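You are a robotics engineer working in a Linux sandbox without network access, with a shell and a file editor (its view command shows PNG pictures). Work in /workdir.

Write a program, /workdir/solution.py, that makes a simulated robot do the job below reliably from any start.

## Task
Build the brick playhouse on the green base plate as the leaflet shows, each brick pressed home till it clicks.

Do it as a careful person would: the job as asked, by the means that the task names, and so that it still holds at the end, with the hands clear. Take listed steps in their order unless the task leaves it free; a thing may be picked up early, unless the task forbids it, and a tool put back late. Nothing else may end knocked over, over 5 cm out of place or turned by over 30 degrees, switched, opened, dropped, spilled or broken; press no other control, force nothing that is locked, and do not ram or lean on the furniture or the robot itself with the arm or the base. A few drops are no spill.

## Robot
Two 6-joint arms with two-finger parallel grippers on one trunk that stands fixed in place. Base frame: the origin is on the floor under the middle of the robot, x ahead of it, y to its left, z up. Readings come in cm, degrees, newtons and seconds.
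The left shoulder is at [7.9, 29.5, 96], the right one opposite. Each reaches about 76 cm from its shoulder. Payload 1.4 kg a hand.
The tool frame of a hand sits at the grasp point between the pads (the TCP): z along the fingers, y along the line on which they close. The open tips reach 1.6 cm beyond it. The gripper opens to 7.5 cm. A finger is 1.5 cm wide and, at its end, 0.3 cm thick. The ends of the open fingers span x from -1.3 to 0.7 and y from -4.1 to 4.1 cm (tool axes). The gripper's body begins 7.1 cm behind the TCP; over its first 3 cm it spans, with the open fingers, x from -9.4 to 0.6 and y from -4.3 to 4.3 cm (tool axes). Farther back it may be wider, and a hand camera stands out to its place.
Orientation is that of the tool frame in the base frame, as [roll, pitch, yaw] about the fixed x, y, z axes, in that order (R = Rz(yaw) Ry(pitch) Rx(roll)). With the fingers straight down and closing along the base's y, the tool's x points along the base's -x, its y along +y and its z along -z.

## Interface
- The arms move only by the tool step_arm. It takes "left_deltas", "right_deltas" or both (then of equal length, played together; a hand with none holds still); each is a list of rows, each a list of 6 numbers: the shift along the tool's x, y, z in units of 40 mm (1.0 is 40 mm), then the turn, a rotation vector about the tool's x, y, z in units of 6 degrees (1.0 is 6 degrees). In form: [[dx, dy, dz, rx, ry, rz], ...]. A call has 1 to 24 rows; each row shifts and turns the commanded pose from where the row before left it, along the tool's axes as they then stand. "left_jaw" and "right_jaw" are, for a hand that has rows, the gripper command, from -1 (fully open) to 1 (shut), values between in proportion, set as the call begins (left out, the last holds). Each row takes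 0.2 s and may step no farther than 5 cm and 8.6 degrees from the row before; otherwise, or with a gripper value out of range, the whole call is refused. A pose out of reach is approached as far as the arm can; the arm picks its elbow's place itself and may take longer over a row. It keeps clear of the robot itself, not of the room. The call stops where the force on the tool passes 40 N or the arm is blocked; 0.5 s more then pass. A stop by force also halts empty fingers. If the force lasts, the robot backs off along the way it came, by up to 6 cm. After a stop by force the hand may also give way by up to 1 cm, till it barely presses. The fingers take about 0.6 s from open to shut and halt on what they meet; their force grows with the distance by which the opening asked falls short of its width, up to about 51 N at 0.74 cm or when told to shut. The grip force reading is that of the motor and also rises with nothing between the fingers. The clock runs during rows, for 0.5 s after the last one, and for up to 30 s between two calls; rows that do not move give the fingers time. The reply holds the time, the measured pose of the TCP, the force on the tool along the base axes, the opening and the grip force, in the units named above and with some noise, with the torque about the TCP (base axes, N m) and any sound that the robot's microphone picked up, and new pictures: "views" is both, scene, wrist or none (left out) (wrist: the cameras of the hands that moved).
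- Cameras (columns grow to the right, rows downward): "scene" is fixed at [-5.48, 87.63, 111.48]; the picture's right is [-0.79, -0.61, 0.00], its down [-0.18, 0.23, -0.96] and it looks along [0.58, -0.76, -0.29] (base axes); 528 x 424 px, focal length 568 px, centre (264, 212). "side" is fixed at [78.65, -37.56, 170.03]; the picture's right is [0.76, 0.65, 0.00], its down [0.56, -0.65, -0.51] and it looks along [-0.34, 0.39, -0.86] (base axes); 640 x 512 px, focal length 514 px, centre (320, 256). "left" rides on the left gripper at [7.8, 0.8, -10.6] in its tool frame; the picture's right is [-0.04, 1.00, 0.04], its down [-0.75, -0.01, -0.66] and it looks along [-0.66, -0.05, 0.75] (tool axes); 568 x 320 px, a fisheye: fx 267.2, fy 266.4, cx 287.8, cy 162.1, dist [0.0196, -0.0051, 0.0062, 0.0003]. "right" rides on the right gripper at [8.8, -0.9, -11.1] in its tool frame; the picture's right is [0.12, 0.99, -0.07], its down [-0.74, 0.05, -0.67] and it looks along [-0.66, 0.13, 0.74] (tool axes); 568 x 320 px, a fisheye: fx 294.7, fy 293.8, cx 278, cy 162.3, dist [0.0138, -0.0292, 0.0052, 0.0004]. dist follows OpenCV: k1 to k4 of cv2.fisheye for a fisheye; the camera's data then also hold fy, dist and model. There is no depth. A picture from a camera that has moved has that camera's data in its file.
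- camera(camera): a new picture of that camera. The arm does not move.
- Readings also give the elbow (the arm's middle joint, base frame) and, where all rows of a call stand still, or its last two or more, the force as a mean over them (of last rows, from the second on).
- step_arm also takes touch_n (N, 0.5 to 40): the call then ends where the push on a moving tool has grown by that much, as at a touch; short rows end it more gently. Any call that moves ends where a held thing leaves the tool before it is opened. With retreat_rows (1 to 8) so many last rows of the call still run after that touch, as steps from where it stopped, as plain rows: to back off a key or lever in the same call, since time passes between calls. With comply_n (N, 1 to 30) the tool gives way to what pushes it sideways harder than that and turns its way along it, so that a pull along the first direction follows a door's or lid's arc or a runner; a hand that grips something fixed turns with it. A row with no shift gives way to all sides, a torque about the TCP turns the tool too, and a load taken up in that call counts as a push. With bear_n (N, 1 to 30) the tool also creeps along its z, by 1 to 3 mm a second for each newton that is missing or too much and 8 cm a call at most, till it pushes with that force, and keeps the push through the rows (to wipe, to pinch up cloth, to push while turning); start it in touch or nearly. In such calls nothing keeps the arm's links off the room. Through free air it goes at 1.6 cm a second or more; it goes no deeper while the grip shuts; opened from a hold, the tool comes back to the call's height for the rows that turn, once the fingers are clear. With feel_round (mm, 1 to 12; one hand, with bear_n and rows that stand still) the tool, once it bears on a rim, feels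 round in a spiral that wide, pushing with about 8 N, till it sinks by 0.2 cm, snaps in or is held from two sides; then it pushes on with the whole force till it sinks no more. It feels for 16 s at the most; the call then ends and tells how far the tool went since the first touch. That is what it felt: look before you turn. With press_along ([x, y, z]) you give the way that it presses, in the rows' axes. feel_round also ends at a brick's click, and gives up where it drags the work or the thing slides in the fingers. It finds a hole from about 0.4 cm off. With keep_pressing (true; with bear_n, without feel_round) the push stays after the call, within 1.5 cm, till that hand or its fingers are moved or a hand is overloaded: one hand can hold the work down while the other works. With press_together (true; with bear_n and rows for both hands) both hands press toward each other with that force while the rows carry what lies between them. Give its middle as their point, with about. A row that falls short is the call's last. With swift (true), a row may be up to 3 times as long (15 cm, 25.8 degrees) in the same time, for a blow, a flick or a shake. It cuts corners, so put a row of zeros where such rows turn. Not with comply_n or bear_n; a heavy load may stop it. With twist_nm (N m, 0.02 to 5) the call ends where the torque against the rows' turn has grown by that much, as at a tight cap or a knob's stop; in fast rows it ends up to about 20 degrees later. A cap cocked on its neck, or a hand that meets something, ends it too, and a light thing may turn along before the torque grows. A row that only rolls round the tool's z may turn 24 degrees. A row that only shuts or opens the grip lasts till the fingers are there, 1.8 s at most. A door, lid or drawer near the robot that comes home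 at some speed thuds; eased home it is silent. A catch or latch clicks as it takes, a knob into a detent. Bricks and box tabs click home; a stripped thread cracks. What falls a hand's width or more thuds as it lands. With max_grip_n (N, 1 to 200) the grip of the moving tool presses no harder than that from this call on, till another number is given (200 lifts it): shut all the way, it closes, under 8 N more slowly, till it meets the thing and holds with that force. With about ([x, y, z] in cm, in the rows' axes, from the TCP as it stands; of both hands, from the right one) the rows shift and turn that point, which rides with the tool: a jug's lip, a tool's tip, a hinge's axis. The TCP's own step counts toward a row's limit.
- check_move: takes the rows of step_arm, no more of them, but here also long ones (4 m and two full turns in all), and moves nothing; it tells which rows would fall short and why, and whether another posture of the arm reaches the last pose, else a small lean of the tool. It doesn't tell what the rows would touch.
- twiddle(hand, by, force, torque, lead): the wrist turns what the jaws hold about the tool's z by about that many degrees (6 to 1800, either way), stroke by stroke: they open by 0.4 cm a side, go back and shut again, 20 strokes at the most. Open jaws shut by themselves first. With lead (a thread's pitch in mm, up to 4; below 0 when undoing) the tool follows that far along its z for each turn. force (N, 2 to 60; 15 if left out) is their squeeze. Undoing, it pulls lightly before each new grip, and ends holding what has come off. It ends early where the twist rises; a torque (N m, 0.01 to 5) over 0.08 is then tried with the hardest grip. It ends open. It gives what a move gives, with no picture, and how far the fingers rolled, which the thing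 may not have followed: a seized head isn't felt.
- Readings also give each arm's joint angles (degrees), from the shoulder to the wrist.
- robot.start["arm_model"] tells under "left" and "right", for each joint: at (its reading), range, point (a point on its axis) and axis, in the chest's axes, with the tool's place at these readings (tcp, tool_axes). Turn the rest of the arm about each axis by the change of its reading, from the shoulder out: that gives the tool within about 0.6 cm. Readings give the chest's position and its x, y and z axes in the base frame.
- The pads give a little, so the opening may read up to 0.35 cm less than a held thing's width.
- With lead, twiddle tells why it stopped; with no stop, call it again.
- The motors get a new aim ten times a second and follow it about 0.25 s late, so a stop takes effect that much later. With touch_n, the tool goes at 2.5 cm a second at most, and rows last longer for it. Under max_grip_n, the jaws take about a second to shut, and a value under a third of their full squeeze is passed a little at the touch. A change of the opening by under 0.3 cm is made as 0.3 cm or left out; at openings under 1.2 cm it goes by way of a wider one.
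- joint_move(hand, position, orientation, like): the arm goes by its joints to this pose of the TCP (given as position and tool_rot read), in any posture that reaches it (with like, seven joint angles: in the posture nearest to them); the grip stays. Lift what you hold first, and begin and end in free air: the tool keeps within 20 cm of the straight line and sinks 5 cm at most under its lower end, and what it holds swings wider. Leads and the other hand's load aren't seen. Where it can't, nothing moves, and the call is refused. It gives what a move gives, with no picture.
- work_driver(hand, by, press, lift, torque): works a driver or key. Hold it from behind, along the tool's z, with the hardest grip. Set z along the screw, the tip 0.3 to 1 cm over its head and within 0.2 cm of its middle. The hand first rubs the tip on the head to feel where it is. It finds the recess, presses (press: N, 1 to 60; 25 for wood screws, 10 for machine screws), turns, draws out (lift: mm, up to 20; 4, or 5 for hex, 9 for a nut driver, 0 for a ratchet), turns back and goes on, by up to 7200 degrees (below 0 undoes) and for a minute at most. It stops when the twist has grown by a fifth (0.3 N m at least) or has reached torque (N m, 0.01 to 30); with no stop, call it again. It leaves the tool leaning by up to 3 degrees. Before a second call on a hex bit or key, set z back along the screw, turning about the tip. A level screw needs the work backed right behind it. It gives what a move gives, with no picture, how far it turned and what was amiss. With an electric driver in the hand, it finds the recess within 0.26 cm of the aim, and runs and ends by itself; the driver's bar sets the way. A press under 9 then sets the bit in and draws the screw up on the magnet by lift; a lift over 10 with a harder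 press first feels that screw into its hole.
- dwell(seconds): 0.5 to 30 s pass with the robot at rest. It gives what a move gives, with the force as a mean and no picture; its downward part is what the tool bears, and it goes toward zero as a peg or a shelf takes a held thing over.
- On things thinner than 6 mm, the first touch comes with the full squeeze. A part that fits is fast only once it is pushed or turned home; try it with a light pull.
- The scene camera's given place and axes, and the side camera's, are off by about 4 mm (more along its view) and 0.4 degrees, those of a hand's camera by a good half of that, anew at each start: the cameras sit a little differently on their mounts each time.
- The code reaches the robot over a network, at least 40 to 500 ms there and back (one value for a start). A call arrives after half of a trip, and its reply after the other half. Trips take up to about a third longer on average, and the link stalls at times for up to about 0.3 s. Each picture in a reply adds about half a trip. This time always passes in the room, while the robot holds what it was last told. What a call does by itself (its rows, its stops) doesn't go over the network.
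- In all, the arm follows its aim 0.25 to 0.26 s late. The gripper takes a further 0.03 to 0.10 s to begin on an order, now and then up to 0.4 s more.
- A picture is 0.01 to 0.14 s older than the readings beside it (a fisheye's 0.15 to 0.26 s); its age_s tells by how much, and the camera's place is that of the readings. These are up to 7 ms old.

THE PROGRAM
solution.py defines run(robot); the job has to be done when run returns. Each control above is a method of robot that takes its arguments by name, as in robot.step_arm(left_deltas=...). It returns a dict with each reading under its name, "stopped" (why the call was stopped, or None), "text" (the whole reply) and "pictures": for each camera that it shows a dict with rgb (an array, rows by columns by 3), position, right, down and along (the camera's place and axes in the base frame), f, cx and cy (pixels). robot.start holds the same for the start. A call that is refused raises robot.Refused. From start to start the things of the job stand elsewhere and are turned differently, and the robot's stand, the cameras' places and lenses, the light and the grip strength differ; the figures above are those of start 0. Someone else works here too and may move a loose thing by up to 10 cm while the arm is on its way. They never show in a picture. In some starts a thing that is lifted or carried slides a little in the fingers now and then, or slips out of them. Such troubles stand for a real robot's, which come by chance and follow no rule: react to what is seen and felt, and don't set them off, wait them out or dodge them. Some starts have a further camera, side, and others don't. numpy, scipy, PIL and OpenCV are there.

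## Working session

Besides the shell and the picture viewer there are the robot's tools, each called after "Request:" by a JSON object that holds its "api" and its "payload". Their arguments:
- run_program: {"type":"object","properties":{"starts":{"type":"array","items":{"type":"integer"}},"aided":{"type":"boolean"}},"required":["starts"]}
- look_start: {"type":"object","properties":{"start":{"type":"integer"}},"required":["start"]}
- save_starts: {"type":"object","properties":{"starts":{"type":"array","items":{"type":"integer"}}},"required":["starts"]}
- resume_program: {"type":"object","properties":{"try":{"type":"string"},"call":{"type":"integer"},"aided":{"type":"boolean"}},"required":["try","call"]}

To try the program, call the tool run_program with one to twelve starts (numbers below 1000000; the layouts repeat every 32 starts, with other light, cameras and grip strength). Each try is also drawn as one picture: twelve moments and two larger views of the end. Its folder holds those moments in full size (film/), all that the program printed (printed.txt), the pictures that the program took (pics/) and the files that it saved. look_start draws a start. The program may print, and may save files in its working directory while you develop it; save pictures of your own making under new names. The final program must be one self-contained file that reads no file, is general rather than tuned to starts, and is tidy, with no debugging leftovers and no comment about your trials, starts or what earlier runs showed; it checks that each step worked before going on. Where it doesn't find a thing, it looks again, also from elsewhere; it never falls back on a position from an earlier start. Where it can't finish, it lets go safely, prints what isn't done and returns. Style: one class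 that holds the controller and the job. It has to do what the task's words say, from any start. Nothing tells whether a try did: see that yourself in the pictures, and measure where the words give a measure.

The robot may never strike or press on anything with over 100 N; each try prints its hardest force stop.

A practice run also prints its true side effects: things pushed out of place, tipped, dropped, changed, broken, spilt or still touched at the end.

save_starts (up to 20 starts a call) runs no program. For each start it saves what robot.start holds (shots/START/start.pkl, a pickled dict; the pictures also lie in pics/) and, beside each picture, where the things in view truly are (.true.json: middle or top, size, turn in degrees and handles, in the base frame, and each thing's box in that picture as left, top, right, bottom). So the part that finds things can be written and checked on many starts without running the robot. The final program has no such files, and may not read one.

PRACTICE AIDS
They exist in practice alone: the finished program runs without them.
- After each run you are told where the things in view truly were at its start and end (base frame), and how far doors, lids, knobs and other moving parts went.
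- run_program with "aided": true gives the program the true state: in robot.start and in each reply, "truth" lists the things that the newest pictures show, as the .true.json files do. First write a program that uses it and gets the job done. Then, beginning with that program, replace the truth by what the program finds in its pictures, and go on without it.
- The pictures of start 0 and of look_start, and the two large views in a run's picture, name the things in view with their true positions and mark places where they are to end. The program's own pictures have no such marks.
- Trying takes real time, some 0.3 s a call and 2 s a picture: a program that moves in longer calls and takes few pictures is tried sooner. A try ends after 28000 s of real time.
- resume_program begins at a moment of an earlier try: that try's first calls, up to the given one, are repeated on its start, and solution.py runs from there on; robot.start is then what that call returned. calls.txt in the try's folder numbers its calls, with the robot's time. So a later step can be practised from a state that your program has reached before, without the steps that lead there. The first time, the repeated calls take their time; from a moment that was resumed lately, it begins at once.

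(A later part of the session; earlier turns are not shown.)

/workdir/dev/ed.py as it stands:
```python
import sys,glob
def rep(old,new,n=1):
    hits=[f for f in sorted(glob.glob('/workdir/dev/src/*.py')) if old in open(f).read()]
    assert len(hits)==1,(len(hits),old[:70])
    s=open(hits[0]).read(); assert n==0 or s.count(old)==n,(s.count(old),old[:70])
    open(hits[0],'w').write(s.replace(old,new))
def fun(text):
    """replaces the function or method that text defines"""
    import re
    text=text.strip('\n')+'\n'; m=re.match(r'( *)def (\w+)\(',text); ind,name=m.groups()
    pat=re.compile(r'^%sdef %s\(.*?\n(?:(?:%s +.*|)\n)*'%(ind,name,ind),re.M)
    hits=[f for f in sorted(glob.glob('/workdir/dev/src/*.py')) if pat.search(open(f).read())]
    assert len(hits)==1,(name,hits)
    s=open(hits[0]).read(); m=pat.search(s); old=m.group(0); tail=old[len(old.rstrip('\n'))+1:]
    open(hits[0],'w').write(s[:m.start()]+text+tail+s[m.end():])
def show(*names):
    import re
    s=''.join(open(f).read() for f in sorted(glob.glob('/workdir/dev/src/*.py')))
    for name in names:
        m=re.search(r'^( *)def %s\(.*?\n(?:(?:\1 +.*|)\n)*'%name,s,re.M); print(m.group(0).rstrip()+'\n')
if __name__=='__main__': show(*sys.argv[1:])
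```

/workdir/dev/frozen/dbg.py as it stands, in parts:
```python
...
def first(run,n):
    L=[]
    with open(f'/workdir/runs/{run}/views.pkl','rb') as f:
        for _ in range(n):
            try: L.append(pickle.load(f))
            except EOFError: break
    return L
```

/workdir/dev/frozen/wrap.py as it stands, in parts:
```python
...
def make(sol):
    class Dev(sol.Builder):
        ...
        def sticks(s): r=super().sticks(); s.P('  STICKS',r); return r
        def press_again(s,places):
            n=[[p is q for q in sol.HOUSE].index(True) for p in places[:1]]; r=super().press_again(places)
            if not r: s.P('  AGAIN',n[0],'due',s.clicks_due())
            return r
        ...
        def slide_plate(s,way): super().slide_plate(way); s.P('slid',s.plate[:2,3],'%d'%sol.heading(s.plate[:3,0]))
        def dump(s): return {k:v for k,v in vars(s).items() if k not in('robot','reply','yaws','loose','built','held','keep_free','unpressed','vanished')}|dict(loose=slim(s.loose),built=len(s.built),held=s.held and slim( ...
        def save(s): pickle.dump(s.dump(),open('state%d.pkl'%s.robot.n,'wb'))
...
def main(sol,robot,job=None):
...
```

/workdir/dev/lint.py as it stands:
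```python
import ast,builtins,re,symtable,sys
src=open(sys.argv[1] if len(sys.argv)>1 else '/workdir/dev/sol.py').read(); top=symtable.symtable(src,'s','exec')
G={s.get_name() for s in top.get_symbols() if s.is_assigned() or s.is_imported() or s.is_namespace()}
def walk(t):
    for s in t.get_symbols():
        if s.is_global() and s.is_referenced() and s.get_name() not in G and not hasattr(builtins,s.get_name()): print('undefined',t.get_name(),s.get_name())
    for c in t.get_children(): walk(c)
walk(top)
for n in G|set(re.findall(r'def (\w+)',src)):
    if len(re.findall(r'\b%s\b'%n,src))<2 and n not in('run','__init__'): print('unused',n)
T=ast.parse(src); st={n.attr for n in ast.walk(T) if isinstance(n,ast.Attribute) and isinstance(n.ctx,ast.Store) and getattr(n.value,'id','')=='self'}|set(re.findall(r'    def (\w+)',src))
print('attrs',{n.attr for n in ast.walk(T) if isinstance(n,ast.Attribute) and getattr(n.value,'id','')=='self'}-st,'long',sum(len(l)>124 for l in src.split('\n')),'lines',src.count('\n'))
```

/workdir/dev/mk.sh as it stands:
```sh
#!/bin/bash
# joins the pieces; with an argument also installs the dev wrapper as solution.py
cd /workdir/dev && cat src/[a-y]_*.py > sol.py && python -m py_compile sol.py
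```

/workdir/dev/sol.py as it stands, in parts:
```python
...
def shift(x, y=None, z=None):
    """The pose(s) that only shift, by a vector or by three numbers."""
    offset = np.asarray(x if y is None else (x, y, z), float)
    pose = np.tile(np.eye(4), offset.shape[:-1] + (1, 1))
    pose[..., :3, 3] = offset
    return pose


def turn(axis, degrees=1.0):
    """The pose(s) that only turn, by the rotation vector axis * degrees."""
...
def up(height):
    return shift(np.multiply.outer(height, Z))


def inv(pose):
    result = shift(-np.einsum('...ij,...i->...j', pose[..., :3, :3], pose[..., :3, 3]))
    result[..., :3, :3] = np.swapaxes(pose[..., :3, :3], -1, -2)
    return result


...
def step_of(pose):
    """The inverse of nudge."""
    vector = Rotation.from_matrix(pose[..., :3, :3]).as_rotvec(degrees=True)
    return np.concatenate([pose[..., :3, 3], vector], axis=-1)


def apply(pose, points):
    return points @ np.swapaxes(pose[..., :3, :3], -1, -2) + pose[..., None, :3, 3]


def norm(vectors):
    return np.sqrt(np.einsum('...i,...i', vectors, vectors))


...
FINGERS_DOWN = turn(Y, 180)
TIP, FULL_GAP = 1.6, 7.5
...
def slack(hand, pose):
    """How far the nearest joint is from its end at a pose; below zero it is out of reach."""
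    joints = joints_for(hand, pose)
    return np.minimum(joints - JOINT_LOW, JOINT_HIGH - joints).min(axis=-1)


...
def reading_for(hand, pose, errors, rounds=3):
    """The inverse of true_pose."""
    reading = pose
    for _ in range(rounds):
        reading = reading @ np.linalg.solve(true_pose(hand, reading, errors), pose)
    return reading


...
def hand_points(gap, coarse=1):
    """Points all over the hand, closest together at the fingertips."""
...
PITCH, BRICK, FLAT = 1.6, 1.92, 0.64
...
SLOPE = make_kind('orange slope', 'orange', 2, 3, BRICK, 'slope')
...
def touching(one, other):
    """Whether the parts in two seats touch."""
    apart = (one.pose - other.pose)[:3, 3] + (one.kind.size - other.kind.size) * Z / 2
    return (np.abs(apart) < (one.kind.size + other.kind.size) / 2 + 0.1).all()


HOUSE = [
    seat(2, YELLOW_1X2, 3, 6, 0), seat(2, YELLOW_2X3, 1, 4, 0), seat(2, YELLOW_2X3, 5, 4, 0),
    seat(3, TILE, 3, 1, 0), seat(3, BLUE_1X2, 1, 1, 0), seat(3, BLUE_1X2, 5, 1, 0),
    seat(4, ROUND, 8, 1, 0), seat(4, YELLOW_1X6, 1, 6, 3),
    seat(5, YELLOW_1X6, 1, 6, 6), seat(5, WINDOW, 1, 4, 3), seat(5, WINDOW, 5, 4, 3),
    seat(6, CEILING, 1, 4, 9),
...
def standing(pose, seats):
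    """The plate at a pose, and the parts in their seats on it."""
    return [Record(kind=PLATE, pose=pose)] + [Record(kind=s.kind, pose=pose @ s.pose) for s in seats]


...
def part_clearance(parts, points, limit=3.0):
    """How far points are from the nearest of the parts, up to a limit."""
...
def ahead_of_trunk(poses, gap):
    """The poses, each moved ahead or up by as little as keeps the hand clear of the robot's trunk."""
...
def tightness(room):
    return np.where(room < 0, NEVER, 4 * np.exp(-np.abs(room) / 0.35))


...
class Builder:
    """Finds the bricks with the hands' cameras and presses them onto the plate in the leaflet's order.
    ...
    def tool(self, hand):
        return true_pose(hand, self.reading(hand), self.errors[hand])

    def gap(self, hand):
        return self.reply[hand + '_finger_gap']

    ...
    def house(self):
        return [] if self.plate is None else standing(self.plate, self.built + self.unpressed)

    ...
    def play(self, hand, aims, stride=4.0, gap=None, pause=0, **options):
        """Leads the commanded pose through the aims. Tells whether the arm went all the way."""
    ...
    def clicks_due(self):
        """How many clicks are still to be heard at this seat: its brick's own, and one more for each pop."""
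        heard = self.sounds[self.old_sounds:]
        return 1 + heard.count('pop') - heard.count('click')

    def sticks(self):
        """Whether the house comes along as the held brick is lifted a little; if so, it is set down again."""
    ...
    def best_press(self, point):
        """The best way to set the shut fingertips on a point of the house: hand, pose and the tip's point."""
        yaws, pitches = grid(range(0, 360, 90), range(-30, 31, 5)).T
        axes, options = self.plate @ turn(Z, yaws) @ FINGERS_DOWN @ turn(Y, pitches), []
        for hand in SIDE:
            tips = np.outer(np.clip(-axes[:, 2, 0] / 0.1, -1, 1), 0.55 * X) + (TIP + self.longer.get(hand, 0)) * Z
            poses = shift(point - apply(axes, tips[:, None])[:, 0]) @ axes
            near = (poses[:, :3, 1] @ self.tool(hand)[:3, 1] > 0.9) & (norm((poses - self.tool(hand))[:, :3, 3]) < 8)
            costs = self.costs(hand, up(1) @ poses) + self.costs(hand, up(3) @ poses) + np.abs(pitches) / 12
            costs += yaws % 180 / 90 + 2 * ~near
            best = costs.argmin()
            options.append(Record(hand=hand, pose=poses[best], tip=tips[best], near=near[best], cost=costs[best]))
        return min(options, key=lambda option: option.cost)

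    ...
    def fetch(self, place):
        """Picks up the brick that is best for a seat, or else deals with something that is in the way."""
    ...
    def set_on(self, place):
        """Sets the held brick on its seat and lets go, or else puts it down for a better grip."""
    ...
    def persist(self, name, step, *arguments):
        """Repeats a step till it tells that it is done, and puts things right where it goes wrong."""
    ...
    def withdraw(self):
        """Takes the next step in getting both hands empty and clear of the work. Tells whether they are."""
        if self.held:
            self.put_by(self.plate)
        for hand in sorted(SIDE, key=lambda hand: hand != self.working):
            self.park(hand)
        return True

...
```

```bash
cd /workdir; grep -n "===" runs/042_start362/log.txt; awk '/=== 9 /,0' runs/042_start362/log.txt | cut -c1-150 | head -150; ls runs/042_start362/state*; sed -n 1,30p dev/src/a_geom.py
```

```text
1:[0|0] === 0 making room t 0.0 cpu 0 min 0.0
2:[2|0] === 0 looking round t 9.6 cpu 0 min 0.1
4:[66|26] === 0 step 1 t 176.7 cpu 17 min 3.3
7:[81|28] === 0 yellow 1x2 brick t 201.8 cpu 19 min 4.1
37:[111|44] === 1 yellow 2x3 brick t 278.5 cpu 23 min 7.8
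48:[131|49] === 2 yellow 2x3 brick t 319.9 cpu 25 min 9.4
59:[150|54] === 3 grey tile t 356.6 cpu 27 min 10.8
79:[184|65] === 4 blue 1x2 brick t 421.2 cpu 31 min 13.4
93:[207|72] === 5 blue 1x2 brick t 471.4 cpu 33 min 15.6
105:[228|78] === 6 red round brick t 509.7 cpu 36 min 17.1
124:[280|91] === 7 yellow 1x6 brick t 611.9 cpu 40 min 20.5
135:[304|96] === 8 yellow 1x6 brick t 655.7 cpu 42 min 21.9
146:[320|101] === 9 white window t 686.5 cpu 44 min 23.1
156:[340|106] === 10 white window t 728.6 cpu 46 min 24.6
178:[375|117] === 11 white 3x6 plate t 796.0 cpu 49 min 27.2
[320|101] === 9 white window t 686.5 cpu 44 min 23.1
[320|101] pick white window [33.28 17.   75.96] lean 0 sc 0.92
[325|102]   grip left sc 0.91 slant 11 miss [0.1  0.02 0.08] {'left': -0.28, 'right': 0.0}
[328|103]   held sc 0.79 [ 0.02 -0.03  0.05 -0.    0.54  0.  ] gap 3.08
[331|104]   held sc 0.75 [-0.    0.02  0.01 -0.    0.02  0.  ] gap 3.08
[331|104]   seat [0.19 0.17 1.13] aside [-0.29  0.23] rot [-0.1  0.9 -0.6] Fz -1.1
[334|105]   held sc 0.75 [ 0.  0. -0. -0. -0.  0.] gap 3.08
[334|105]   seat [-0.01  0.    0.31] aside [ 0.03 -0.  ] rot [-0.2  0.1  0.2] Fz 3.9
[336|105]   engaged True ['click'] slant 12
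[340|106]   due 0 HOME ['click'] 0
[340|106] === 10 white window t 728.6 cpu 46 min 24.6
[340|106] pick white window [33.73 33.76 76.17] lean 0 sc 0.91
[346|107]   grip left sc 0.92 slant 0 miss [ 0.23 -0.03  0.04] {'left': -0.28, 'right': 0.0}
[347|107]      heard pop
[349|108]   held sc 0.78 [-0.08  0.04  0.11 -0.    0.15  0.  ] gap 3.08
[351|109]   held sc 0.78 [-0.04 -0.01  0.04 -0.01 -0.09  0.  ] gap 3.08
[351|109]   seat [ 0.09 -0.1   1.93] aside [-0.28 -0.05] rot [-0.2  0.4 -0.5] Fz 0.1
[356|110]   held sc 0.75 [-0.03 -0.    0.03 -0.   -0.05  0.  ] gap 3.08
[356|110]   seat [-0.09  0.14  0.3 ] aside [0.16 0.07] rot [ 0.2  0.  -0.3] Fz 1.8
[357|111]   held sc 0.75 [-0.02  0.    0.02 -0.   -0.03  0.  ] gap 3.08
[357|111]   seat [ 0.08 -0.08  0.13] aside [ 0.01 -0.01] rot [ 0.1 -0.1 -0.2] Fz 3.9
[358|111]      heard click
[358|111]   engaged True ['click'] slant 0
[362|113]   off 0.02 [ 0.04 -0.01  0.04] left slant 4
[366|115]   off 0.03 [ 0.05 -0.01  0.04] left slant 4
[366|115]   due 1 HOME ['click'] 1
   !! stopped stopped in row 12 (left hand): the force on the tool passed its limit at 42 N (the readings are from after the stop); the commanded pose
   !! stopped None ["left hand out of reach, approached as far as the arm can: row 1 (row 1: the arm can't take that pose from this posture; short by 
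[371|116]   AGAIN 2 due 1
[372|117]      heard click
[373|117]      heard pop, click
[375|117]   AGAIN 10 due 0
[375|117] === 11 white 3x6 plate t 796.0 cpu 49 min 27.2
[375|117] pick white 3x6 plate [51.41 20.11 74.35] lean 0 sc 0.84
[384|118]   grip left sc 0.93 slant 0 miss [-0.46 -0.15 -0.17] {'left': -0.42, 'right': 0.0}
[387|119]   held sc 0.88 [ 0.04  0.03  0.19 -0.01 -0.37  0.07] gap 4.69
[390|120]   held sc 0.80 [-0.01  0.03 -0.   -0.   -0.26  0.07] gap 4.69
[390|120]   seat [-0.52  0.1   0.38] aside [0.16 0.49] rot [ 0.5 -0.   0.1] Fz 3.8
[391|121]   held sc 0.85 [ 0.   -0.   -0.01  0.   -0.23  0.05] gap 4.69
[391|121]   seat [-0.05 -0.08  0.39] aside [ 0.05 -0.01] rot [ 0.4 -0.2  0.2] Fz 5.6
[392|121]      heard pop
[392|122]   held sc 0.86 [-0.    0.   -0.    0.   -0.22  0.04] gap 4.69
[392|122]   seat [ 0.11 -0.08  0.4 ] aside [-0.04 -0.14] rot [ 0.2 -0.   0.2] Fz 5.3
[393|123]   held sc 0.86 [-0.   -0.    0.    0.01 -0.11  0.02] gap 4.69
[393|123]   seat [ 0.11 -0.01  0.41] aside [-0.1 -0.1] rot [ 0.4 -0.1  0.2] Fz 7.0
[394|124]   held sc 0.85 [ 0.01  0.01 -0.02  0.   -0.07  0.02] gap 4.69
[394|124]   seat [ 0.16 -0.06  0.43] aside [-0.1  -0.18] rot [ 0.5  0.  -0. ] Fz 7.0
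[395|125]   held sc 0.84 [-0.02 -0.01  0.02  0.01 -0.12  0.01] gap 4.69
[395|125]   seat [0.09 0.02 0.43] aside [-0.13 -0.07] rot [ 0.2 -0.4 -0.1] Fz 7.5
[396|126]   held sc 0.84 [-0.    0.    0.    0.01 -0.11 -0.01] gap 4.69
[396|126]   seat [0.04 0.06 0.45] aside [-0.15 -0.01] rot [-0.  -0.4 -0.2] Fz 6.8
[397|127]   held sc 0.84 [ 0.    0.   -0.    0.01 -0.09 -0.01] gap 4.69
[397|127]   seat [-0.19  0.19  0.52] aside [-0.19  0.25] rot [-0.8 -0.5 -0. ] Fz 6.8
[398|128]   held sc 0.82 [ 0.   -0.   -0.01  0.01 -0.24  0.  ] gap 4.69
[398|128]   seat [ 0.25 -0.24  0.42] aside [ 0.01 -0.35] rot [ 0.5 -0.1 -0.2] Fz 5.7
[399|129]   held sc 0.80 [-0.   -0.    0.    0.01 -0.12 -0.  ] gap 4.69
[399|129]   seat [ 0.22 -0.23  0.42] aside [ 0.02 -0.32] rot [ 0.8 -0.1 -0.1] Fz 4.9
[400|130]   held sc 0.79 [ 0.01  0.01 -0.01  0.01 -0.23 -0.02] gap 4.69
[400|130]   seat [ 0.18 -0.22  0.45] aside [ 0.01 -0.27] rot [ 0.5 -0.3 -0.1] Fz 7.4
[401|131]   held sc 0.80 [-0.01 -0.    0.01  0.01 -0.45 -0.02] gap 4.69
[401|131]   seat [-0.03 -0.06  0.44] aside [-0.   -0.02] rot [ 0.1 -0.8  0.2] Fz 5.6
[402|132]   held sc 0.77 [ 0.01  0.   -0.02  0.01 -0.57 -0.02] gap 4.69
[402|132]   seat [-0.28  0.09  0.52] aside [-0.04  0.27] rot [-0.4 -0.7 -0.1] Fz 6.8
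[403|133]   held sc 0.79 [-0.01 -0.    0.01  0.01 -0.45 -0.02] gap 4.69
[403|133]   seat [-0.19  0.06  0.5 ] aside [-0.06  0.18] rot [-0.2 -1.   0.3] Fz 6.4
[404|134]   held sc 0.80 [-0.01  0.    0.02  0.01 -0.21 -0.02] gap 4.69
[404|134]   seat [-0.53  0.08  0.39] aside [0.18 0.48] rot [-0.7  0.3  0. ] Fz 7.4
[405|135]   held sc 0.78 [ 0.02  0.   -0.02  0.02 -0.45 -0.05] gap 4.69
[405|135]   seat [ 0.16 -0.2   0.5 ] aside [-0.02 -0.25] rot [ 0.2 -0.5 -0.2] Fz 3.8
[406|136]   held sc 0.78 [-0.04 -0.01  0.02  0.04 -1.16 -0.05] gap 4.69
[406|136]   seat [ 0.02 -0.02  0.46] aside [-0.07 -0.04] rot [ 0.2 -1.8  0.4] Fz 8.2
[407|137]   held sc 0.79 [-0.    0.    0.01  0.02 -0.01 -0.03] gap 4.69
[407|137]   seat [-0.35 -0.15  0.38] aside [0.29 0.21] rot [-0.5 -0.2 -0.2] Fz 5.7
[408|138]   held sc 0.80 [ 0.    0.   -0.01  0.02 -0.04 -0.02] gap 4.69
[408|138]   seat [-0.34 -0.08  0.4 ] aside [0.21 0.24] rot [-0.3 -0.2 -0.2] Fz 6.4
[409|139]   held sc 0.80 [ 0.   -0.   -0.    0.02  0.   -0.01] gap 4.69
[409|139]   seat [-0.24  0.01  0.4 ] aside [0.08 0.2 ] rot [-0.4 -0.2 -0.1] Fz 6.3
[410|140]   held sc 0.76 [-0.01  0.   -0.    0.03 -0.9  -0.05] gap 4.69
[410|140]   seat [ 0.18 -0.16  0.47] aside [-0.03 -0.25] rot [ 0.7 -0.5 -0.1] Fz 6.5
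[411|141]   held sc 0.80 [-0.   -0.    0.    0.01 -0.02 -0.01] gap 4.69
[411|141]   seat [-0.16  0.12  0.39] aside [-0.05  0.19] rot [-0.3 -0.1 -0.2] Fz 6.5
[412|142]   held sc 0.80 [-0.   -0.    0.01  0.01  0.04 -0.  ] gap 4.69
[412|142]   seat [-0.14  0.16  0.39] aside [-0.09  0.2 ] rot [-0.7 -0.1 -0.3] Fz 6.3
[413|143]   held sc 0.80 [-0.   -0.    0.    0.01 -0.03 -0.  ] gap 4.69
[413|143]   seat [-0.13  0.16  0.39] aside [-0.09  0.19] rot [-0.2 -0.1 -0. ] Fz 7.1
[414|144]   held sc 0.79 [-0.    0.   -0.    0.02 -0.09 -0.01] gap 4.69
[414|144]   seat [ 0.29 -0.08  0.44] aside [-0.15 -0.29] rot [ 0.7 -0.5  0.2] Fz 5.2
[415|145]   held sc 0.79 [ 0.01  0.   -0.02  0.01 -0.16  0.  ] gap 4.69
[415|145]   seat [ 0.17 -0.08  0.49] aside [-0.11 -0.2 ] rot [ 0.7 -0.5 -0.1] Fz 6.1
[416|146]   held sc 0.80 [-0.01 -0.    0.01  0.02 -0.13 -0.01] gap 4.69
[416|146]   seat [-0.19  0.07  0.39] aside [0.01 0.19] rot [-0.4 -0.1 -0.3] Fz 5.8
[417|147]   held sc 0.80 [-0.   -0.    0.    0.02 -0.   -0.  ] gap 4.69
[417|147]   seat [-0.21  0.05  0.39] aside [0.04 0.2 ] rot [-0.5 -0.1 -0.1] Fz 5.2
[418|148]   held sc 0.80 [-0.   -0.    0.01  0.01 -0.04  0.01] gap 4.69
[418|148]   seat [-0.19  0.07  0.38] aside [0.02 0.2 ] rot [-0.5 -0.2 -0.1] Fz 4.4
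[419|149]   held sc 0.78 [ 0.01  0.   -0.03  0.01 -0.36  0.01] gap 4.69
[419|149]   seat [ 0.15 -0.21  0.49] aside [ 0.01 -0.26] rot [ 0.9 -0.1  0.3] Fz 5.9
[420|150]   held sc 0.80 [-0.01 -0.    0.01  0.02 -0.15 -0.01] gap 4.69
[420|150]   seat [-0.2   0.06  0.39] aside [0.02 0.2 ] rot [-0.3 -0.2 -0.2] Fz 5.3
[420|150]   engaged False ['pop'] slant 6
[422|152]   STICKS False
step 6: the white 3x6 plate does not go onto its studs; trying again
[426|153]   held sc 0.80 [-0.   -0.02 -0.03  0.01  0.12 -0.02] gap 4.69
[426|153]   seat [-1.21 -0.81  0.38] aside [-1.36 -0.58] rot [-1.1  0.2 -0.1] Fz 3.7
[428|154]   held sc 0.78 [-0.   -0.    0.    0.   -0.01 -0.01] gap 4.69
[428|154]   seat [-0.57 -0.36  0.4 ] aside [-0.65 -0.29] rot [-0.5 -0.1  0.6] Fz 1.0
[429|155]   held sc 0.79 [-0.   -0.   -0.    0.   -0.08 -0.  ] gap 4.69
[429|155]   seat [-0.06  0.3   0.42] aside [ 0.17 -0.21] rot [ 0.6 -0.3 -0.5] Fz 7.6
[430|156]   held sc 0.75 [-0.01 -0.    0.01  0.    0.13 -0.01] gap 4.69
[430|156]   seat [0.63 0.33 0.45] aside [0.55 0.35] rot [-0.9  0.9 -0.4] Fz 5.2
[431|157]   held sc 0.75 [ 0.01  0.   -0.01  0.01  0.37 -0.01] gap 4.69
[431|157]   seat [0.6  0.27 0.48] aside [0.47 0.35] rot [-0.2  0.9 -0.5] Fz 3.8
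[432|158]   held sc 0.78 [-0.    0.    0.   -0.    0.25  0.02] gap 4.69
[432|158]   seat [0.28 0.37 0.51] aside [0.37 0.02] rot [-0.1  1.1 -0.2] Fz 5.9
[433|159]   held sc 0.77 [ 0.   -0.   -0.   -0.   -0.    0.01] gap 4.69
[433|159]   seat [-0.35 -0.05  0.41] aside [-0.27 -0.28] rot [ 0.7 -0.8  0.3] Fz 4.8
[434|160]   held sc 0.78 [-0.    0.   -0.    0.   -0.04  0.  ] gap 4.69
[434|160]   seat [-0.26 -0.01  0.41] aside [-0.19 -0.22] rot [ 0.5 -0.4  0. ] Fz 4.8
[435|161]   held sc 0.76 [ 0.   -0.   -0.    0.    0.42  0.01] gap 4.69
[435|161]   seat [ 0.25 -0.09  0.46] aside [0.   0.25] rot [-0.7  0.9  0.4] Fz 5.4
[436|162]   held sc 0.77 [-0.   -0.    0.01  0.    0.33  0.01] gap 4.69
[436|162]   seat [ 0.26 -0.03  0.44] aside [0.06 0.23] rot [-0.8  0.9  0. ] Fz 5.0
[437|163]   held sc 0.78 [ 0.01  0.   -0.01 -0.    0.04 -0.  ] gap 4.69
[437|163]   seat [-0.31 -0.04  0.41] aside [-0.24 -0.25] rot [ 0.7 -0.4 -0.2] Fz 6.1
[438|164]   held sc 0.78 [-0.    0.    0.   -0.   -0.16  0.  ] gap 4.69
[438|164]   seat [-0.28 -0.02  0.42] aside [-0.22 -0.23] rot [ 0.8 -0.4  0. ] Fz 5.2
[439|165]   held sc 0.78 [-0.   -0.    0.   -0.   -0.08  0.01] gap 4.69
[439|165]   seat [-0.2  0.1  0.4] aside [-0.07 -0.23] rot [ 0.5 -0.2  0.1] Fz 5.6
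[440|166]   held sc 0.79 [-0.    0.   -0.   -0.   -0.06  0.  ] gap 4.69
[440|166]   seat [-0.17  0.09  0.4 ] aside [-0.05 -0.2 ] rot [ 0.2 -0.5 -0.1] Fz 5.9
[441|167]   held sc 0.76 [-0.   -0.    0.01 -0.    0.03  0.01] gap 4.69
[441|167]   seat [ 0.44 -0.11  0.42] aside [0.09 0.42] rot [-1.   0.2  0.2] Fz 4.2
[442|168]   held sc 0.75 [ 0.01 -0.   -0.01  0.    0.25  0.  ] gap 4.69
[442|168]   seat [0.41 0.1  0.43] aside [0.26 0.28] rot [-1.1  1.  -0. ] Fz 5.2
[443|169]   held sc 0.77 [-0.01  0.    0.01 -0.   -0.05 -0.  ] gap 4.69
[443|169]   seat [-0.2   0.13  0.4 ] aside [-0.04 -0.24] rot [ 0.8 -0.5 -0. ] Fz 4.2
[444|170]   held sc 0.76 [ 0.    0.   -0.   -0.   -0.15  0.02] gap 4.69
[444|170]   seat [-0.13  0.2   0.42] aside [ 0.04 -0.23] rot [ 0.6 -0.1 -0.2] Fz 6.5
[445|171]   held sc 0.77 [-0.    0.    0.   -0.   -0.14  0.01] gap 4.69
[445|171]   seat [-0.16  0.13  0.41] aside [-0.02 -0.21] rot [ 0.4 -0.2 -0.1] Fz 5.2
[446|172]   held sc 0.77 [ 0.   -0.   -0.   -0.   -0.07  0.01] gap 4.69
[446|172]   seat [-0.18  0.11  0.4 ] aside [-0.04 -0.21] rot [ 0.2 -0.2 -0.1] Fz 5.5
[447|173]   held sc 0.75 [-0.   -0.    0.   -0.    0.08  0.01] gap 4.69
[447|173]   seat [ 0.31 -0.13  0.41] aside [0.02 0.33] rot [-1.1  0.5  0.2] Fz 4.6
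[448|174]   held sc 0.75 [ 0.   -0.   -0.    0.    0.05  0.  ] gap 4.69
[448|174]   seat [ 0.35 -0.06  0.42] aside [0.1  0.32] rot [-1.1  0.8 -0.1] Fz 5.6
[449|175]   held sc 0.79 [-0.    0.    0.   -0.   -0.01  0.  ] gap 4.69
[449|175]   seat [-0.3  -0.01  0.4 ] aside [-0.22 -0.25] rot [ 1.  -0.7 -0. ] Fz 4.2
[450|176]   held sc 0.77 [-0.01  0.    0.01 -0.   -0.13 -0.  ] gap 4.69
[450|176]   seat [-0.2   0.09  0.41] aside [-0.08 -0.22] rot [ 0.8 -0.4 -0.1] Fz 7.4
runs/042_start362/state.pkl
runs/042_start362/state0.pkl
runs/042_start362/state111.pkl
runs/042_start362/state120.pkl
runs/042_start362/state131.pkl
runs/042_start362/state139.pkl
runs/042_start362/state150.pkl
runs/042_start362/state163.pkl
runs/042_start362/state184.pkl
runs/042_start362/state192.pkl
runs/042_start362/state2.pkl
runs/042_start362/state207.pkl
runs/042_start362/state216.pkl
runs/042_start362/state228.pkl
runs/042_start362/state254.pkl
runs/042_start362/state280.pkl
runs/042_start362/state292.pkl
runs/042_start362/state304.pkl
runs/042_start362/state311.pkl
runs/042_start362/state320.pkl
runs/042_start362/state328.pkl
runs/042_start362/state340.pkl
runs/042_start362/state349.pkl
runs/042_start362/state375.pkl
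runs/042_start362/state387.pkl
runs/042_start362/state423.pkl
runs/042_start362/state66.pkl
runs/042_start362/state81.pkl
runs/042_start362/state88.pkl
"""Builds the brick playhouse of the leaflet on the green base plate.

Lengths are in cm, angles in degrees, forces in newtons; poses are 4 x 4 matrices.
"""
import functools
import itertools
import re
from types import SimpleNamespace as Record

import cv2
import numpy as np
from scipy import ndimage
from scipy.optimize import least_squares
from scipy.spatial import ConvexHull
from scipy.spatial.transform import Rotation

X, Y, Z = np.eye(3)


# ---------------------------------------------------------------- poses

def shift(x, y=None, z=None):
    """The pose(s) that only shift, by a vector or by three numbers."""
    offset = np.asarray(x if y is None else (x, y, z), float)
    pose = np.tile(np.eye(4), offset.shape[:-1] + (1, 1))
    pose[..., :3, 3] = offset
    return pose


def turn(axis, degrees=1.0):
```

```bash
cd /workdir; cat solution.py; cat runs/043*/printed.txt | cut -c1-400 | head -40; cd dev; python ed.py picture
```

```text
import sys; sys.path.insert(0,'/workdir/dev/frozen')
from sol import *
def run(robot):
    np.set_printoptions(precision=2,suppress=True)
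    b=Builder(robot); h='left'
    def show(s):
        d=step_of(inv(b.aim[h])@b.reading(h)); print(s,b.reading(h)[:3,3],'lag',(b.aim[h]-b.reading(h))[:3,3],d[3:],re.findall('.*out of reach.*',b.reply['text']),b.reply['time'])
    def raw(goal):
        b.reply=robot.step_arm(left_deltas=rows_through([b.aim[h],goal],3)+[STILL]); b.aim[h]=goal
    home=shift(45,25,92)@FINGERS_DOWN
    b.play(h,[home]); show('home')
    raw(shift(25,0,0)@home); show('far')
    raw(home); show('back, nominal aim')
    r=b.reply
    b.aim[h]=b.reading(h)
    b.reply=robot.joint_move(hand=h,position=r[h+'_position'],orientation=r[h+'_tool_rot'],like=r[h+'_joint angles']); show('joint_move')
    print(b.reply['text'][-300:], list(b.reply))
    raw(shift(0,5,0)@home); show('aside')
    raw(home); show('home')
    raw(shift(25,0,0)@home); show('far')
    r=b.reply
    b.aim[h]=b.reading(h)
    try:
        b.reply=robot.joint_move(hand=h,position=r[h+'_position'],orientation=r[h+'_tool_rot'],like=r[h+'_joint angles']); show('joint_move')
    except robot.Refused as e: print('refused',e)
    raw(home); show('home')
home [44.64 25.03 92.06] lag [ 0.36 -0.03 -0.06] [-0.1  0.7 -0.2] [] 1.4
far [49.88 25.   92.18] lag [20.12  0.   -0.18] [-0.  -0.2 -0.2] ['left hand out of reach, approached as far as the arm can: row 2 (row 2: joint 4 at its end (1 is at the shoulder); short by 0.7 cm and 0.0 degrees)'] 2.4
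back, nominal aim [24.97 25.04 91.83] lag [20.03 -0.04  0.17] [ 0.1 -0.1  0. ] [] 5.0
joint_move [24.98 25.05 91.83] lag [-0.01 -0.01  0.  ] [0. 0. 0.] [] 5.8
 [-0.4, -0.1, -0.3]
right_moment: [-0.01, 0.02, -0.01]
right_finger_gap: 7.5
right_gripper_force: 0.0
right_joint angles: [-24.2, 5.4, 0.0, 102.8, 71.6, 90.6, -24.2]
right_elbow: [10.11, -31.8, 122.3]
chest position: [-0.01, 0.01, 96.0]
chest axes: [[1.0, 0.0, 0.0], [0.0, 1.0, 0.0], [0.0, 0.0, 1.0]] ['stopped', 'text', 'time', 'left_position', 'left_tool_rot', 'left_wrist_force', 'left_moment', 'left_finger_gap', 'left_gripper_force', 'left_joint angles', 'left_elbow', 'right_position', 'right_tool_rot', 'right_wrist_force', 'right_moment', 'right_finger_gap', 'right_gripper_force', 'right_joint angles', 'right_elbow', 'chest pos
aside [44.91 29.87 92.02] lag [ 0.09  0.13 -0.02] [-0.1 -0.2 -0.1] [] 8.0
home [45.02 25.05 92.06] lag [-0.02 -0.05 -0.06] [ 0.  -0.2  0.2] [] 9.2
far [49.84 25.05 91.99] lag [20.16 -0.05  0.01] [ 0.   0.1 -0.1] ['left hand out of reach, approached as far as the arm can: row 2 (row 2: joint 4 at its end (1 is at the shoulder); short by 0.6 cm and 0.0 degrees)'] 10.2
joint_move [49.83 25.1  91.87] lag [ 0.01 -0.05  0.12] [ 0.  -0.  -0.1] [] 11.0
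home [44.96 25.1  91.67] lag [ 0.04 -0.1   0.33] [-0.   0.4  0.1] [] 12.2
    def picture(self, hand, loaded=False):
        """The last call's picture, or else a new one. Where it shows the plate, that tells of the arm's errors."""
        if hand not in self.reply['pictures']:
            self.play(hand, [], pause=1, views='wrist')
        view = make_view(self.reply['pictures'][hand], self.tool(hand),
                         self.mount[hand] @ nudge(self.errors[hand][7:]), self.gap(hand))
        view.hand, view.reading = hand, self.camera_reading(hand) @ inv(self.mount[hand])
        self.locate(view)
        pose, view.plate_studs = self.track_plate(view)
        if self.plate is None and not view.plate_studs:
            return view
        view.plate = inv(view.pose) @ (pose if view.plate_studs else self.plate)
        if view.plate_studs >= 25 and not loaded:
            self.sightings.append(Record(hand=hand, reading=view.reading, mount=self.mount[hand], plate=view.plate,
                                         touches=self.touches))
            del self.sightings[25:-25]
            self.errors = arm_errors(self.sightings, self.errors)
            self.locate(view)
        pose = view.pose @ view.plate
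        detail, central = detail_at(view, pose[:3, 3]), unit(view.plate[:3, 3])[2] > 0.85
        doubt = 5 if detail < 6 else 0 if detail > 8 and central else 2
        if view.plate_studs and (self.mat is None or norm((pose - self.plate)[:2, 3]) > doubt):
            self.plate = shift(pose[:3, 3]) @ turn(Z, heading(pose[:3, 0]))
            if self.mat:
                self.mat.pose[2, 3] += (pose[2, 3] - self.mat.pose[2, 3]) / (4 if self.palette else 2)
        return view
```

```bash
cd /workdir; grep -H "!! stopped" runs/03[6-9]*/log.txt runs/042*/log.txt | cut -c1-330; cd dev; python ed.py slack short_of_stretch
```

```text
runs/036_start305/log.txt:   !! stopped stopped in row 4 (right hand): the held thing left the tool; the commanded pose is now the measured one 
runs/036_start315/log.txt:   !! stopped stopped in row 13 (left hand): the force on the tool passed its limit at 40 N (the readings are from after the stop); the commanded pose is now the measured one 
runs/036_start316/log.txt:   !! stopped stopped in row 13 (right hand): the force on the tool passed its limit at 40 N (the readings are from after the stop); the commanded pose is now the measured one 
runs/036_start317/log.txt:   !! stopped stopped in row 24 (left hand): the held thing left the tool; the commanded pose is now the measured one 
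runs/037_start330/log.txt:   !! stopped stopped in row 16 (left hand): the force on the tool passed its limit at 40 N (the readings are from after the stop); the commanded pose is now the measured one 
runs/037_start331/log.txt:   !! stopped stopped in row 13 (left hand): the force on the tool passed its limit at 40 N (the readings are from after the stop); the commanded pose is now the measured one 
runs/037_start333/log.txt:   !! stopped stopped in row 10 (right hand): the force on the tool passed its limit at 40 N (the readings are from after the stop); the commanded pose is now the measured one 
runs/037_start339/log.txt:   !! stopped stopped in row 13 (left hand): the force on the tool passed its limit at 40 N (the readings are from after the stop); the commanded pose is now the measured one 
runs/038_start343/log.txt:   !! stopped stopped in row 16 (right hand): the held thing left the tool; the commanded pose is now the measured one 
runs/038_start345/log.txt:   !! stopped stopped in row 8 (right hand): the force on the tool passed its limit at 40 N (the readings are from after the stop); the commanded pose is now the measured one 
runs/038_start347/log.txt:   !! stopped stopped in row 16 (left hand): the force on the tool passed its limit at 40 N (the readings are from after the stop); the commanded pose is now the measured one 
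runs/038_start352/log.txt:   !! stopped stopped in row 2 (left hand): the force on the tool passed its limit at 40 N (the readings are from after the stop); the commanded pose is now the measured one 
runs/038_start369/log.txt:   !! stopped stopped in row 4 (right hand): the held thing left the tool; the commanded pose is now the measured one 
runs/038_start369/log.txt:   !! stopped stopped in row 17 (left hand): the force on the tool passed its limit at 40 N (the readings are from after the stop); the commanded pose is now the measured one 
runs/039_start343/log.txt:   !! stopped stopped in row 21 (right hand): the held thing left the tool; the commanded pose is now the measured one 
runs/039_start355/log.txt:   !! stopped None ["right hand out of reach, approached as far as the arm can: row 6 (row 6: the arm would meet the robot's body; short by 1.6 cm and 6.0 degrees)"]
runs/039_start355/log.txt:   !! stopped None ["left hand out of reach, approached as far as the arm can: row 1 (row 1: the arm would meet the robot's body; short by 0.9 cm and 2.0 degrees)"]
runs/039_start355/log.txt:   !! stopped stopped in row 17 (right hand): the force on the tool passed its limit at 40 N (the readings are from after the stop); the commanded pose is now the measured one 
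runs/039_start356/log.txt:   !! stopped stopped in row 16 (left hand): the force on the tool passed its limit at 43 N (the readings are from after the stop); the commanded pose is now the measured one 
runs/039_start357/log.txt:   !! stopped stopped in row 8 (left hand): the force on the tool passed its limit at 40 N (the readings are from after the stop); the commanded pose is now the measured one 
runs/039_start357/log.txt:   !! stopped stopped in row 12 (left hand): the force on the tool passed its limit at 40 N (the readings are from after the stop); the commanded pose is now the measured one 
runs/039_start358/log.txt:   !! stopped stopped in row 15 (right hand): the force on the tool passed its limit at 40 N (the readings are from after the stop); the commanded pose is now the measured one 
runs/039_start359/log.txt:   !! stopped stopped in row 19 (left hand): the force on the tool passed its limit at 40 N (the readings are from after the stop); the commanded pose is now the measured one 
runs/039_start360/log.txt:   !! stopped None ['right hand out of reach, approached as far as the arm can: row 14 (row 14: joint 4 at its end (1 is at the shoulder); short by 2.2 cm and 2.0 degrees)']
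runs/039_start361/log.txt:   !! stopped stopped in row 16 (left hand): the force on the tool passed its limit at 40 N (the readings are from after the stop); the commanded pose is now the measured one 
runs/042_start362/log.txt:   !! stopped stopped in row 12 (left hand): the force on the tool passed its limit at 42 N (the readings are from after the stop); the commanded pose is now the measured one 
runs/042_start362/log.txt:   !! stopped None ["left hand out of reach, approached as far as the arm can: row 1 (row 1: the arm can't take that pose from this posture; short by 0.0 cm and 3.0 degrees)"]
runs/042_start362/log.txt:   !! stopped None ["left hand out of reach, approached as far as the arm can: row 1 (row 1: the arm can't take that pose from this posture; short by 0.0 cm and 4.0 degrees)"]
runs/042_start362/log.txt:   !! stopped stopped in row 10 (left hand): the force on the tool passed its limit at 40 N (the readings are from after the stop); the commanded pose is now the measured one 
runs/042_start365/log.txt:   !! stopped stopped in row 12 (right hand): the force on the tool passed its limit at 40 N (the readings are from after the stop); the commanded pose is now the measured one 
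runs/042_start374/log.txt:   !! stopped stopped in row 17 (left hand): the force on the tool passed its limit at 40 N (the readings are from after the stop); the commanded pose is now the measured one 
def slack(hand, pose):
    """How far the nearest joint is from its end at a pose; below zero it is out of reach."""
    joints = joints_for(hand, pose)
    return np.minimum(joints - JOINT_LOW, JOINT_HIGH - joints).min(axis=-1)

def short_of_stretch(hand, pose):
    """The pose, drawn in if it would stretch the arm so far that the elbow might fold the wrong way."""
    joints = joints_for(hand, pose)
    return tool_pose(hand, joints + max(JOINT_LOW[2] - 8 - joints[2], 0) * np.array([0, -0.5, 1, -0.5, 0, 0]))
```

```bash
cd /workdir/dev; cat > /tmp/e5.py <<'EOF'
import sys; sys.path.insert(0,'/workdir/dev')
from ed import rep, fun
rep("""        self.sightings, self.palette, self.parked = [], {}, set()
""","""        self.sightings, self.palette, self.parked, self.adrift = [], {}, set(), set()
""")
rep("""        self.built, self.unpressed, self.loose, self.vanished, self.doubts = [], [], [], [], []
""","""        self.built, self.unpressed, self.suspects = [], [], []
        self.loose, self.vanished, self.doubts = [], [], []
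""")
rep("""            self.reply = self.robot.step_arm(**{hand + '_deltas': rows[first:first + 24]}, **options)
            self.sounds += re.findall('click|pop', str(self.reply.get('heard')))
            if self.reply['stopped'] or 'out of reach' in self.reply['text']:
                self.aim[hand] = self.reading(hand)
                return False
        self.aim[hand] = aims[-1]
        return True
""","""            self.note(self.robot.step_arm(**{hand + '_deltas': rows[first:first + 24]}, **options))
            if self.reply['stopped'] or 'out of reach' in self.reply['text']:
                self.aim[hand] = self.reading(hand)
                if not self.reply['stopped']:
                    self.adrift.add(hand)
                return False
        self.aim[hand] = aims[-1]
        return True

    def renew_aim(self, hand):
        \"\"\"After a move that fell short the commanded pose is unknown; a move to where the tool is sets it anew.\"\"\"
        pose, reply = self.reading(hand), self.reply
        with contextlib.suppress(self.robot.Refused):
            self.note(self.robot.joint_move(hand=hand, position=reply[hand + '_position'],
                                            orientation=reply[hand + '_tool_rot'], like=reply[hand + '_joint angles']))
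            self.aim[hand] = pose
            self.adrift.discard(hand)
""")
rep("""        aims = reading_for(hand, np.array(poses), self.errors[hand])
        if not self.play(hand, ahead_of_trunk(aims, options.get('gap') or self.gap(hand)), **options):
            if self.reply['stopped'] or norm((self.tool(hand) - poses[-1])[:3, 3]) > 1.5:
                raise RuntimeError(f'the {hand} arm was stopped: {self.reply["stopped"] or "out of reach"}')
""","""        aims = reading_for(hand, np.array(poses), self.errors[hand])
        aims = ahead_of_trunk(aims, options.get('gap') or self.gap(hand))
        if not self.play(hand, aims, **options):
            if self.reply['stopped'] or norm((self.tool(hand) - poses[-1])[:3, 3]) > 1.5:
                raise RuntimeError(f'the {hand} arm was stopped: {self.reply["stopped"] or "out of reach"}')
        elif hand in self.adrift and slack(hand, self.reading(hand)) > 0:
            self.renew_aim(hand)
            self.play(hand, aims[-1:], **options)
""")
rep("""    def reading(self, hand):
""","""    def note(self, reply):
        self.reply = reply
        self.sounds += re.findall('click|pop', str(reply.get('heard')))

    def reading(self, hand):
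""")
rep("import functools\n","import contextlib\nimport functools\n")
rep("""    def press_again(self, places):
        \"\"\"Takes the next step in pressing bricks of which one has popped loose. Tells whether that is over.\"\"\"
        if self.clicks_due() <= 0 or not places:
            return True
        place = places.pop(0)
        for top in self.built[::-1]:
            point, half = (inv(top.pose) @ place.pose)[:2, 3], top.kind.size[:2] / 2
            if (np.abs(point) < half + 0.1).all():
                break
""","""    def suspect(self, place):
        \"\"\"Notes the bricks that may have popped loose since work on a seat began, the likeliest first.\"\"\"
        near = [other for age, other in enumerate(self.built[::-1])
                if age < 2 or touching(other, place) or other.pose[2, 3] == place.pose[2, 3]]
        self.suspects = sorted(near, key=lambda other: (not touching(other, place), other is place))

    def press_again(self, due=0):
        \"\"\"Takes the next step in pressing the suspects till no more clicks are due. Tells whether that is over.\"\"\"
        if self.clicks_due() <= due or not self.suspects:
            self.suspects = []
            return True
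        place = self.suspects.pop(0)
        for top in self.built[::-1]:
            point, half = (inv(top.pose) @ place.pose)[:2, 3], top.kind.size[:2] / 2
            if (np.abs(point) < half + place.kind.size[:2] / 2 - 0.1).all():
                break
""")
rep("""        if not landed and not self.sticks():
            raise""","""        if not landed and not self.sticks():
            if self.clicks_due() > 1:
                self.suspect(place)
            raise""")
rep("""        if not self.held:
            self.fetch(place)
        elif self.held.kind is place.kind:
            self.set_on(place)
""","""        if not self.held:
            if self.press_again(due=1):
                self.fetch(place)
        elif self.held.kind is place.kind and not self.suspects:
            self.set_on(place)
""")
rep("""        beside = [other for other in self.built[::-1] if touching(other, place) or other.pose[2, 3] == place.pose[2, 3]]
        self.built.append(self.unpressed.pop())
        if self.clicks_due() > 0:
            suspects = sorted(beside + [place], key=lambda other: not touching(other, place))
            self.persist(f'step {place.step}', self.press_again, suspects)
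""","""        self.built.append(self.unpressed.pop())
        self.suspect(place)
        self.persist(f'step {place.step}', self.press_again)
""")
EOF
python /tmp/e5.py; sh mk.sh; python lint.py
cat > /tmp/t9.py <<'EOF'
import sys; sys.path.insert(0,'/workdir/dev')
from sol import *
np.set_printoptions(precision=2,suppress=True)
b=Builder.__new__(Builder)
ix=lambda p:[p is q for q in HOUSE].index(True)
for n,place in enumerate(HOUSE):
  for inc in (0,1):
    b.built=HOUSE[:n+inc]; b.suspect(place); out=[]
    for s in b.suspects:
        for top in b.built[::-1]:
            point, half = (inv(top.pose) @ s.pose)[:2, 3], top.kind.size[:2] / 2
            if (np.abs(point) < half + s.kind.size[:2] / 2 - 0.1).all(): break
        point = np.clip(point, PITCH / 2 - half, half - PITCH / 2) * (top.kind is not SLOPE)
        P=(top.pose@shift(*point,top.kind.hull.corners[:,2].max()))[:3,3]
        room=[part_clearance(standing(np.eye(4),[q for q in b.built if q is not top])[1:],apply(shift(P)@turn(Z,y)@FINGERS_DOWN@turn(Y,p)@up(-TIP),hand_points(0))).min() for y in (0,90,180,270) for p in (-20,0,20)]
        out.append('%d>%d%s'%(ix(s),ix(top),'' if min(room)>.3 else '(%.1f)'%min(room)))
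    print(n,inc,*out)
EOF
python /tmp/t9.py
```

```text
attrs set() long 0 lines 2243
0 0
0 1 0>0
1 0 0>0
1 1 0>0 1>1
2 0 0>0 1>1
2 1 0>0 2>2 1>1
3 0 2>2 1>1 0>0
3 1 3>3 2>2 1>1 0>0
4 0 3>3 2>2 1>1 0>0
4 1 3>3(-0.5) 4>4 2>2 1>1 0>0
5 0 3>3(-0.5) 4>4 2>2 1>1 0>0
5 1 3>3(-0.5) 5>5 4>4 2>2 1>1 0>0
6 0 5>5 4>4 3>3(-0.5) 2>2 1>1 0>0
6 1 6>6 5>5 4>4 3>3(-0.5) 2>2 1>1 0>0
7 0 2>2 1>1 0>0 6>6 5>5
7 1 2>7 1>7 0>7 7>7 6>6
8 0 7>7 6>6
8 1 7>8 8>8
9 0 1>8 8>8 7>8
9 1 1>9 9>9 8>8 7>8
10 0 2>8 9>9 8>8 7>8
10 1 2>10 10>10 9>9 7>8
11 0 10>10 9>9 8>8
11 1 10>11 9>11 8>11 11>11
12 0 11>11 10>11
12 1 11>12 12>12
13 0 12>12 11>12
13 1 12>12 11>13 13>13
14 0 12>12 11>13 13>13
14 1 12>12 11>14 14>14 13>13
15 0 13>13 12>12 14>14
15 1 13>15 12>15 15>15 14>14(-0.2)
16 0 15>15 14>14(-0.2) 12>15
16 1 15>15 14>16 12>16 16>16
17 0 16>16 15>15
17 1 16>17 15>17 17>17
```

```bash
cd /workdir/dev; cat > /tmp/e6.py <<'EOF'
import sys; sys.path.insert(0,'/workdir/dev')
from ed import rep, fun
rep("""        axes, options = self.plate @ turn(Z, yaws) @ FINGERS_DOWN @ turn(Y, pitches), []
""","""        axes, options = self.plate @ turn(Z, yaws) @ FINGERS_DOWN @ turn(Y, pitches), []
        higher = [part for part in self.house() if part.pose[2, 3] + part.kind.size[2] > point[2] + 0.6]
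""")
rep("""            costs += yaws % 180 / 90 + 2 * ~near
""","""            costs += yaws % 180 / 90 + 2 * ~near
            costs += tightness(part_clearance(higher, apply(poses, hand_points(0))).min(axis=1))
""")
s=open('wrap.py').read()
s=s.replace("""        def press_again(s,places):
            n=[[p is q for q in sol.HOUSE].index(True) for p in places[:1]]; r=super().press_again(places)
""","""        def renew_aim(s,h):
            a=s.aim[h]; super().renew_aim(h); s.P('  RENEW',h,sol.step_of(sol.inv(a)@s.aim[h]),s.adrift)
        def press_again(s,**k):
            n=[[p is q for q in sol.HOUSE].index(True) for p in s.suspects[:1]]; r=super().press_again(**k)
""").replace("'unpressed','vanished')","'unpressed','vanished','suspects')")
open('wrap.py','w').write(s)
EOF
python /tmp/e6.py; sh mk.sh; python lint.py; python ed.py part_clearance; cat go.sh; sed -n '/=== 11/,$p' ../runs/042_start362/log.txt | grep -v "held sc\|seat \[" | cut -c1-200 | head -40
```

```text
attrs set() long 0 lines 2245
def part_clearance(parts, points, limit=3.0):
    """How far points are from the nearest of the parts, up to a limit."""
    flat = points.reshape(-1, 3)
    least = np.full(len(flat), limit)
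    low = np.flatnonzero(flat[:, 2] < max([middle_of(p)[2] + p.kind.hull.radius + limit for p in parts], default=0))
    for part in parts:
        near = low[norm(flat[low] - middle_of(part)) < part.kind.hull.radius + limit]
        least[near] = np.minimum(least[near], outside(part.kind.hull, apply(inv(part.pose), flat[near])))
    return least.reshape(points.shape[:-1])

#!/bin/bash
# freezes the present source for a run
cd /workdir/dev && sh mk.sh && mkdir -p frozen && cp sol.py wrap.py dbg.py frozen/ && sed -i "s#sys.path.insert(0,'/workdir/dev')#pass#" frozen/dbg.py && rm -f STOP && cat > /workdir/solution.py <<'F'
import sys; sys.path.insert(0,'/workdir/dev/frozen')
import sol, wrap
def run(robot):
    wrap.main(sol, robot)
F
[375|117] === 11 white 3x6 plate t 796.0 cpu 49 min 27.2
[375|117] pick white 3x6 plate [51.41 20.11 74.35] lean 0 sc 0.84
[384|118]   grip left sc 0.93 slant 0 miss [-0.46 -0.15 -0.17] {'left': -0.42, 'right': 0.0}
[392|121]      heard pop
[420|150]   engaged False ['pop'] slant 6
[422|152]   STICKS False
step 6: the white 3x6 plate does not go onto its studs; trying again
[458|184]   engaged False [] slant 5
[461|186]   STICKS True
[465|188]   off inf None left slant 0
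step 6: the white 3x6 plate has not clicked; trying again
[495|198] pick white 3x6 plate [ 28.46 -48.83  75.66] lean 29 sc 0.61
step 6: the white 3x6 plate is not where it was; trying again
[577|228] pick white 3x6 plate [37.61 -0.15 75.55] lean 161 sc 0.72
step 6: the white 3x6 plate is not where it was; trying again
[607|237] pick white 3x6 plate [49.06 11.67 75.62] lean 175 sc 0.82
[614|238]   grip left sc 0.82 slant 37 miss [-0.7  -0.36 -0.66] {'left': -1.23, 'right': 0.0}
[617|239]   put down [ 39.27 -27.39  79.29] lean 89 tip 0
   !! stopped None ["left hand out of reach, approached as far as the arm can: row 1 (row 1: the arm can't take that pose from this posture; short by 0.0 cm and 4.0 degrees)"]
[624|240] pick white 3x6 plate [ 39.32 -27.71  79.29] lean 89 sc 0.80
step 6: the white 3x6 plate is not where it was; trying again
[628|241] pick white 3x6 plate [ 41.03 -35.68  75.5 ] lean 179 sc 0.82
[636|242]   grip right sc 0.81 slant 33 miss [ 0.1   0.01 -0.56] {'left': -1.23, 'right': -0.51}
[639|243]   put down [35.9  12.36 79.29] lean 89 tip 0
[646|244] pick white 3x6 plate [35.96 12.68 79.29] lean 89 sc 0.80
step 6: the white 3x6 plate is not where it was; trying again
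[650|245] pick white 3x6 plate [35.99 17.91 74.9 ] lean 179 sc 0.82
   !! stopped stopped in row 10 (left hand): the force on the tool passed its limit at 40 N (the readings are from after the stop); the commanded pose is now the measured one 
step 6: the left arm was stopped: stopped in row 10 (left hand): the force on the tool passed its limit at 40 N (the readings are from after the stop); the commanded pose is now the measured one; tryi
[656|247] pick white 3x6 plate [36.7  17.68 74.79] lean 179 sc 0.82
[668|249]   grip left sc 0.82 slant 33 miss [0.23 0.06 0.57] {'left': -1.23, 'right': -0.51}
[671|250]   put down [35.63 18.99 79.14] lean 89 tip 0
[678|251] pick white 3x6 plate [35.68 18.67 79.14] lean 89 sc 0.80
step 6: the white 3x6 plate is not where it was; trying again
[680|252] pick white 3x6 plate [35.96 13.56 75.11] lean 179 sc 0.81
[693|253]   grip left sc 0.82 slant 33 miss [ 0.19 -0.01  0.4 ] {'left': -0.92, 'right': -0.51}
[696|254]   put down [ 39.24 -24.4   79.14] lean 89 tip 0
[704|255] pick white 3x6 plate [ 39.19 -24.71  79.14] lean 89 sc 0.80
step 6: the white 3x6 plate is not where it was; trying again
[708|256] pick white 3x6 plate [ 38.03 -29.19  75.36] lean 179 sc 0.83
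```

```bash
cd /workdir; sh dev/go.sh; echo "/workdir/runs/042_start362/state423.pkl 1" > dev/resume.txt; cat > solution.py <<'EOF'
import sys; sys.path.insert(0,'/workdir/dev/frozen')
import sol, wrap
def job(b):
    place=sol.HOUSE[11]; b.adrift={'left'}; b.suspect(place); wrap.MAXT=2
    b.persist('step', b.next_brick, place)
    b.built.append(b.unpressed.pop()); b.suspect(place); b.persist('again', b.press_again); b.withdraw()
def run(robot):
    wrap.main(sol, robot, job)
EOF
```

```text
(no output)
```

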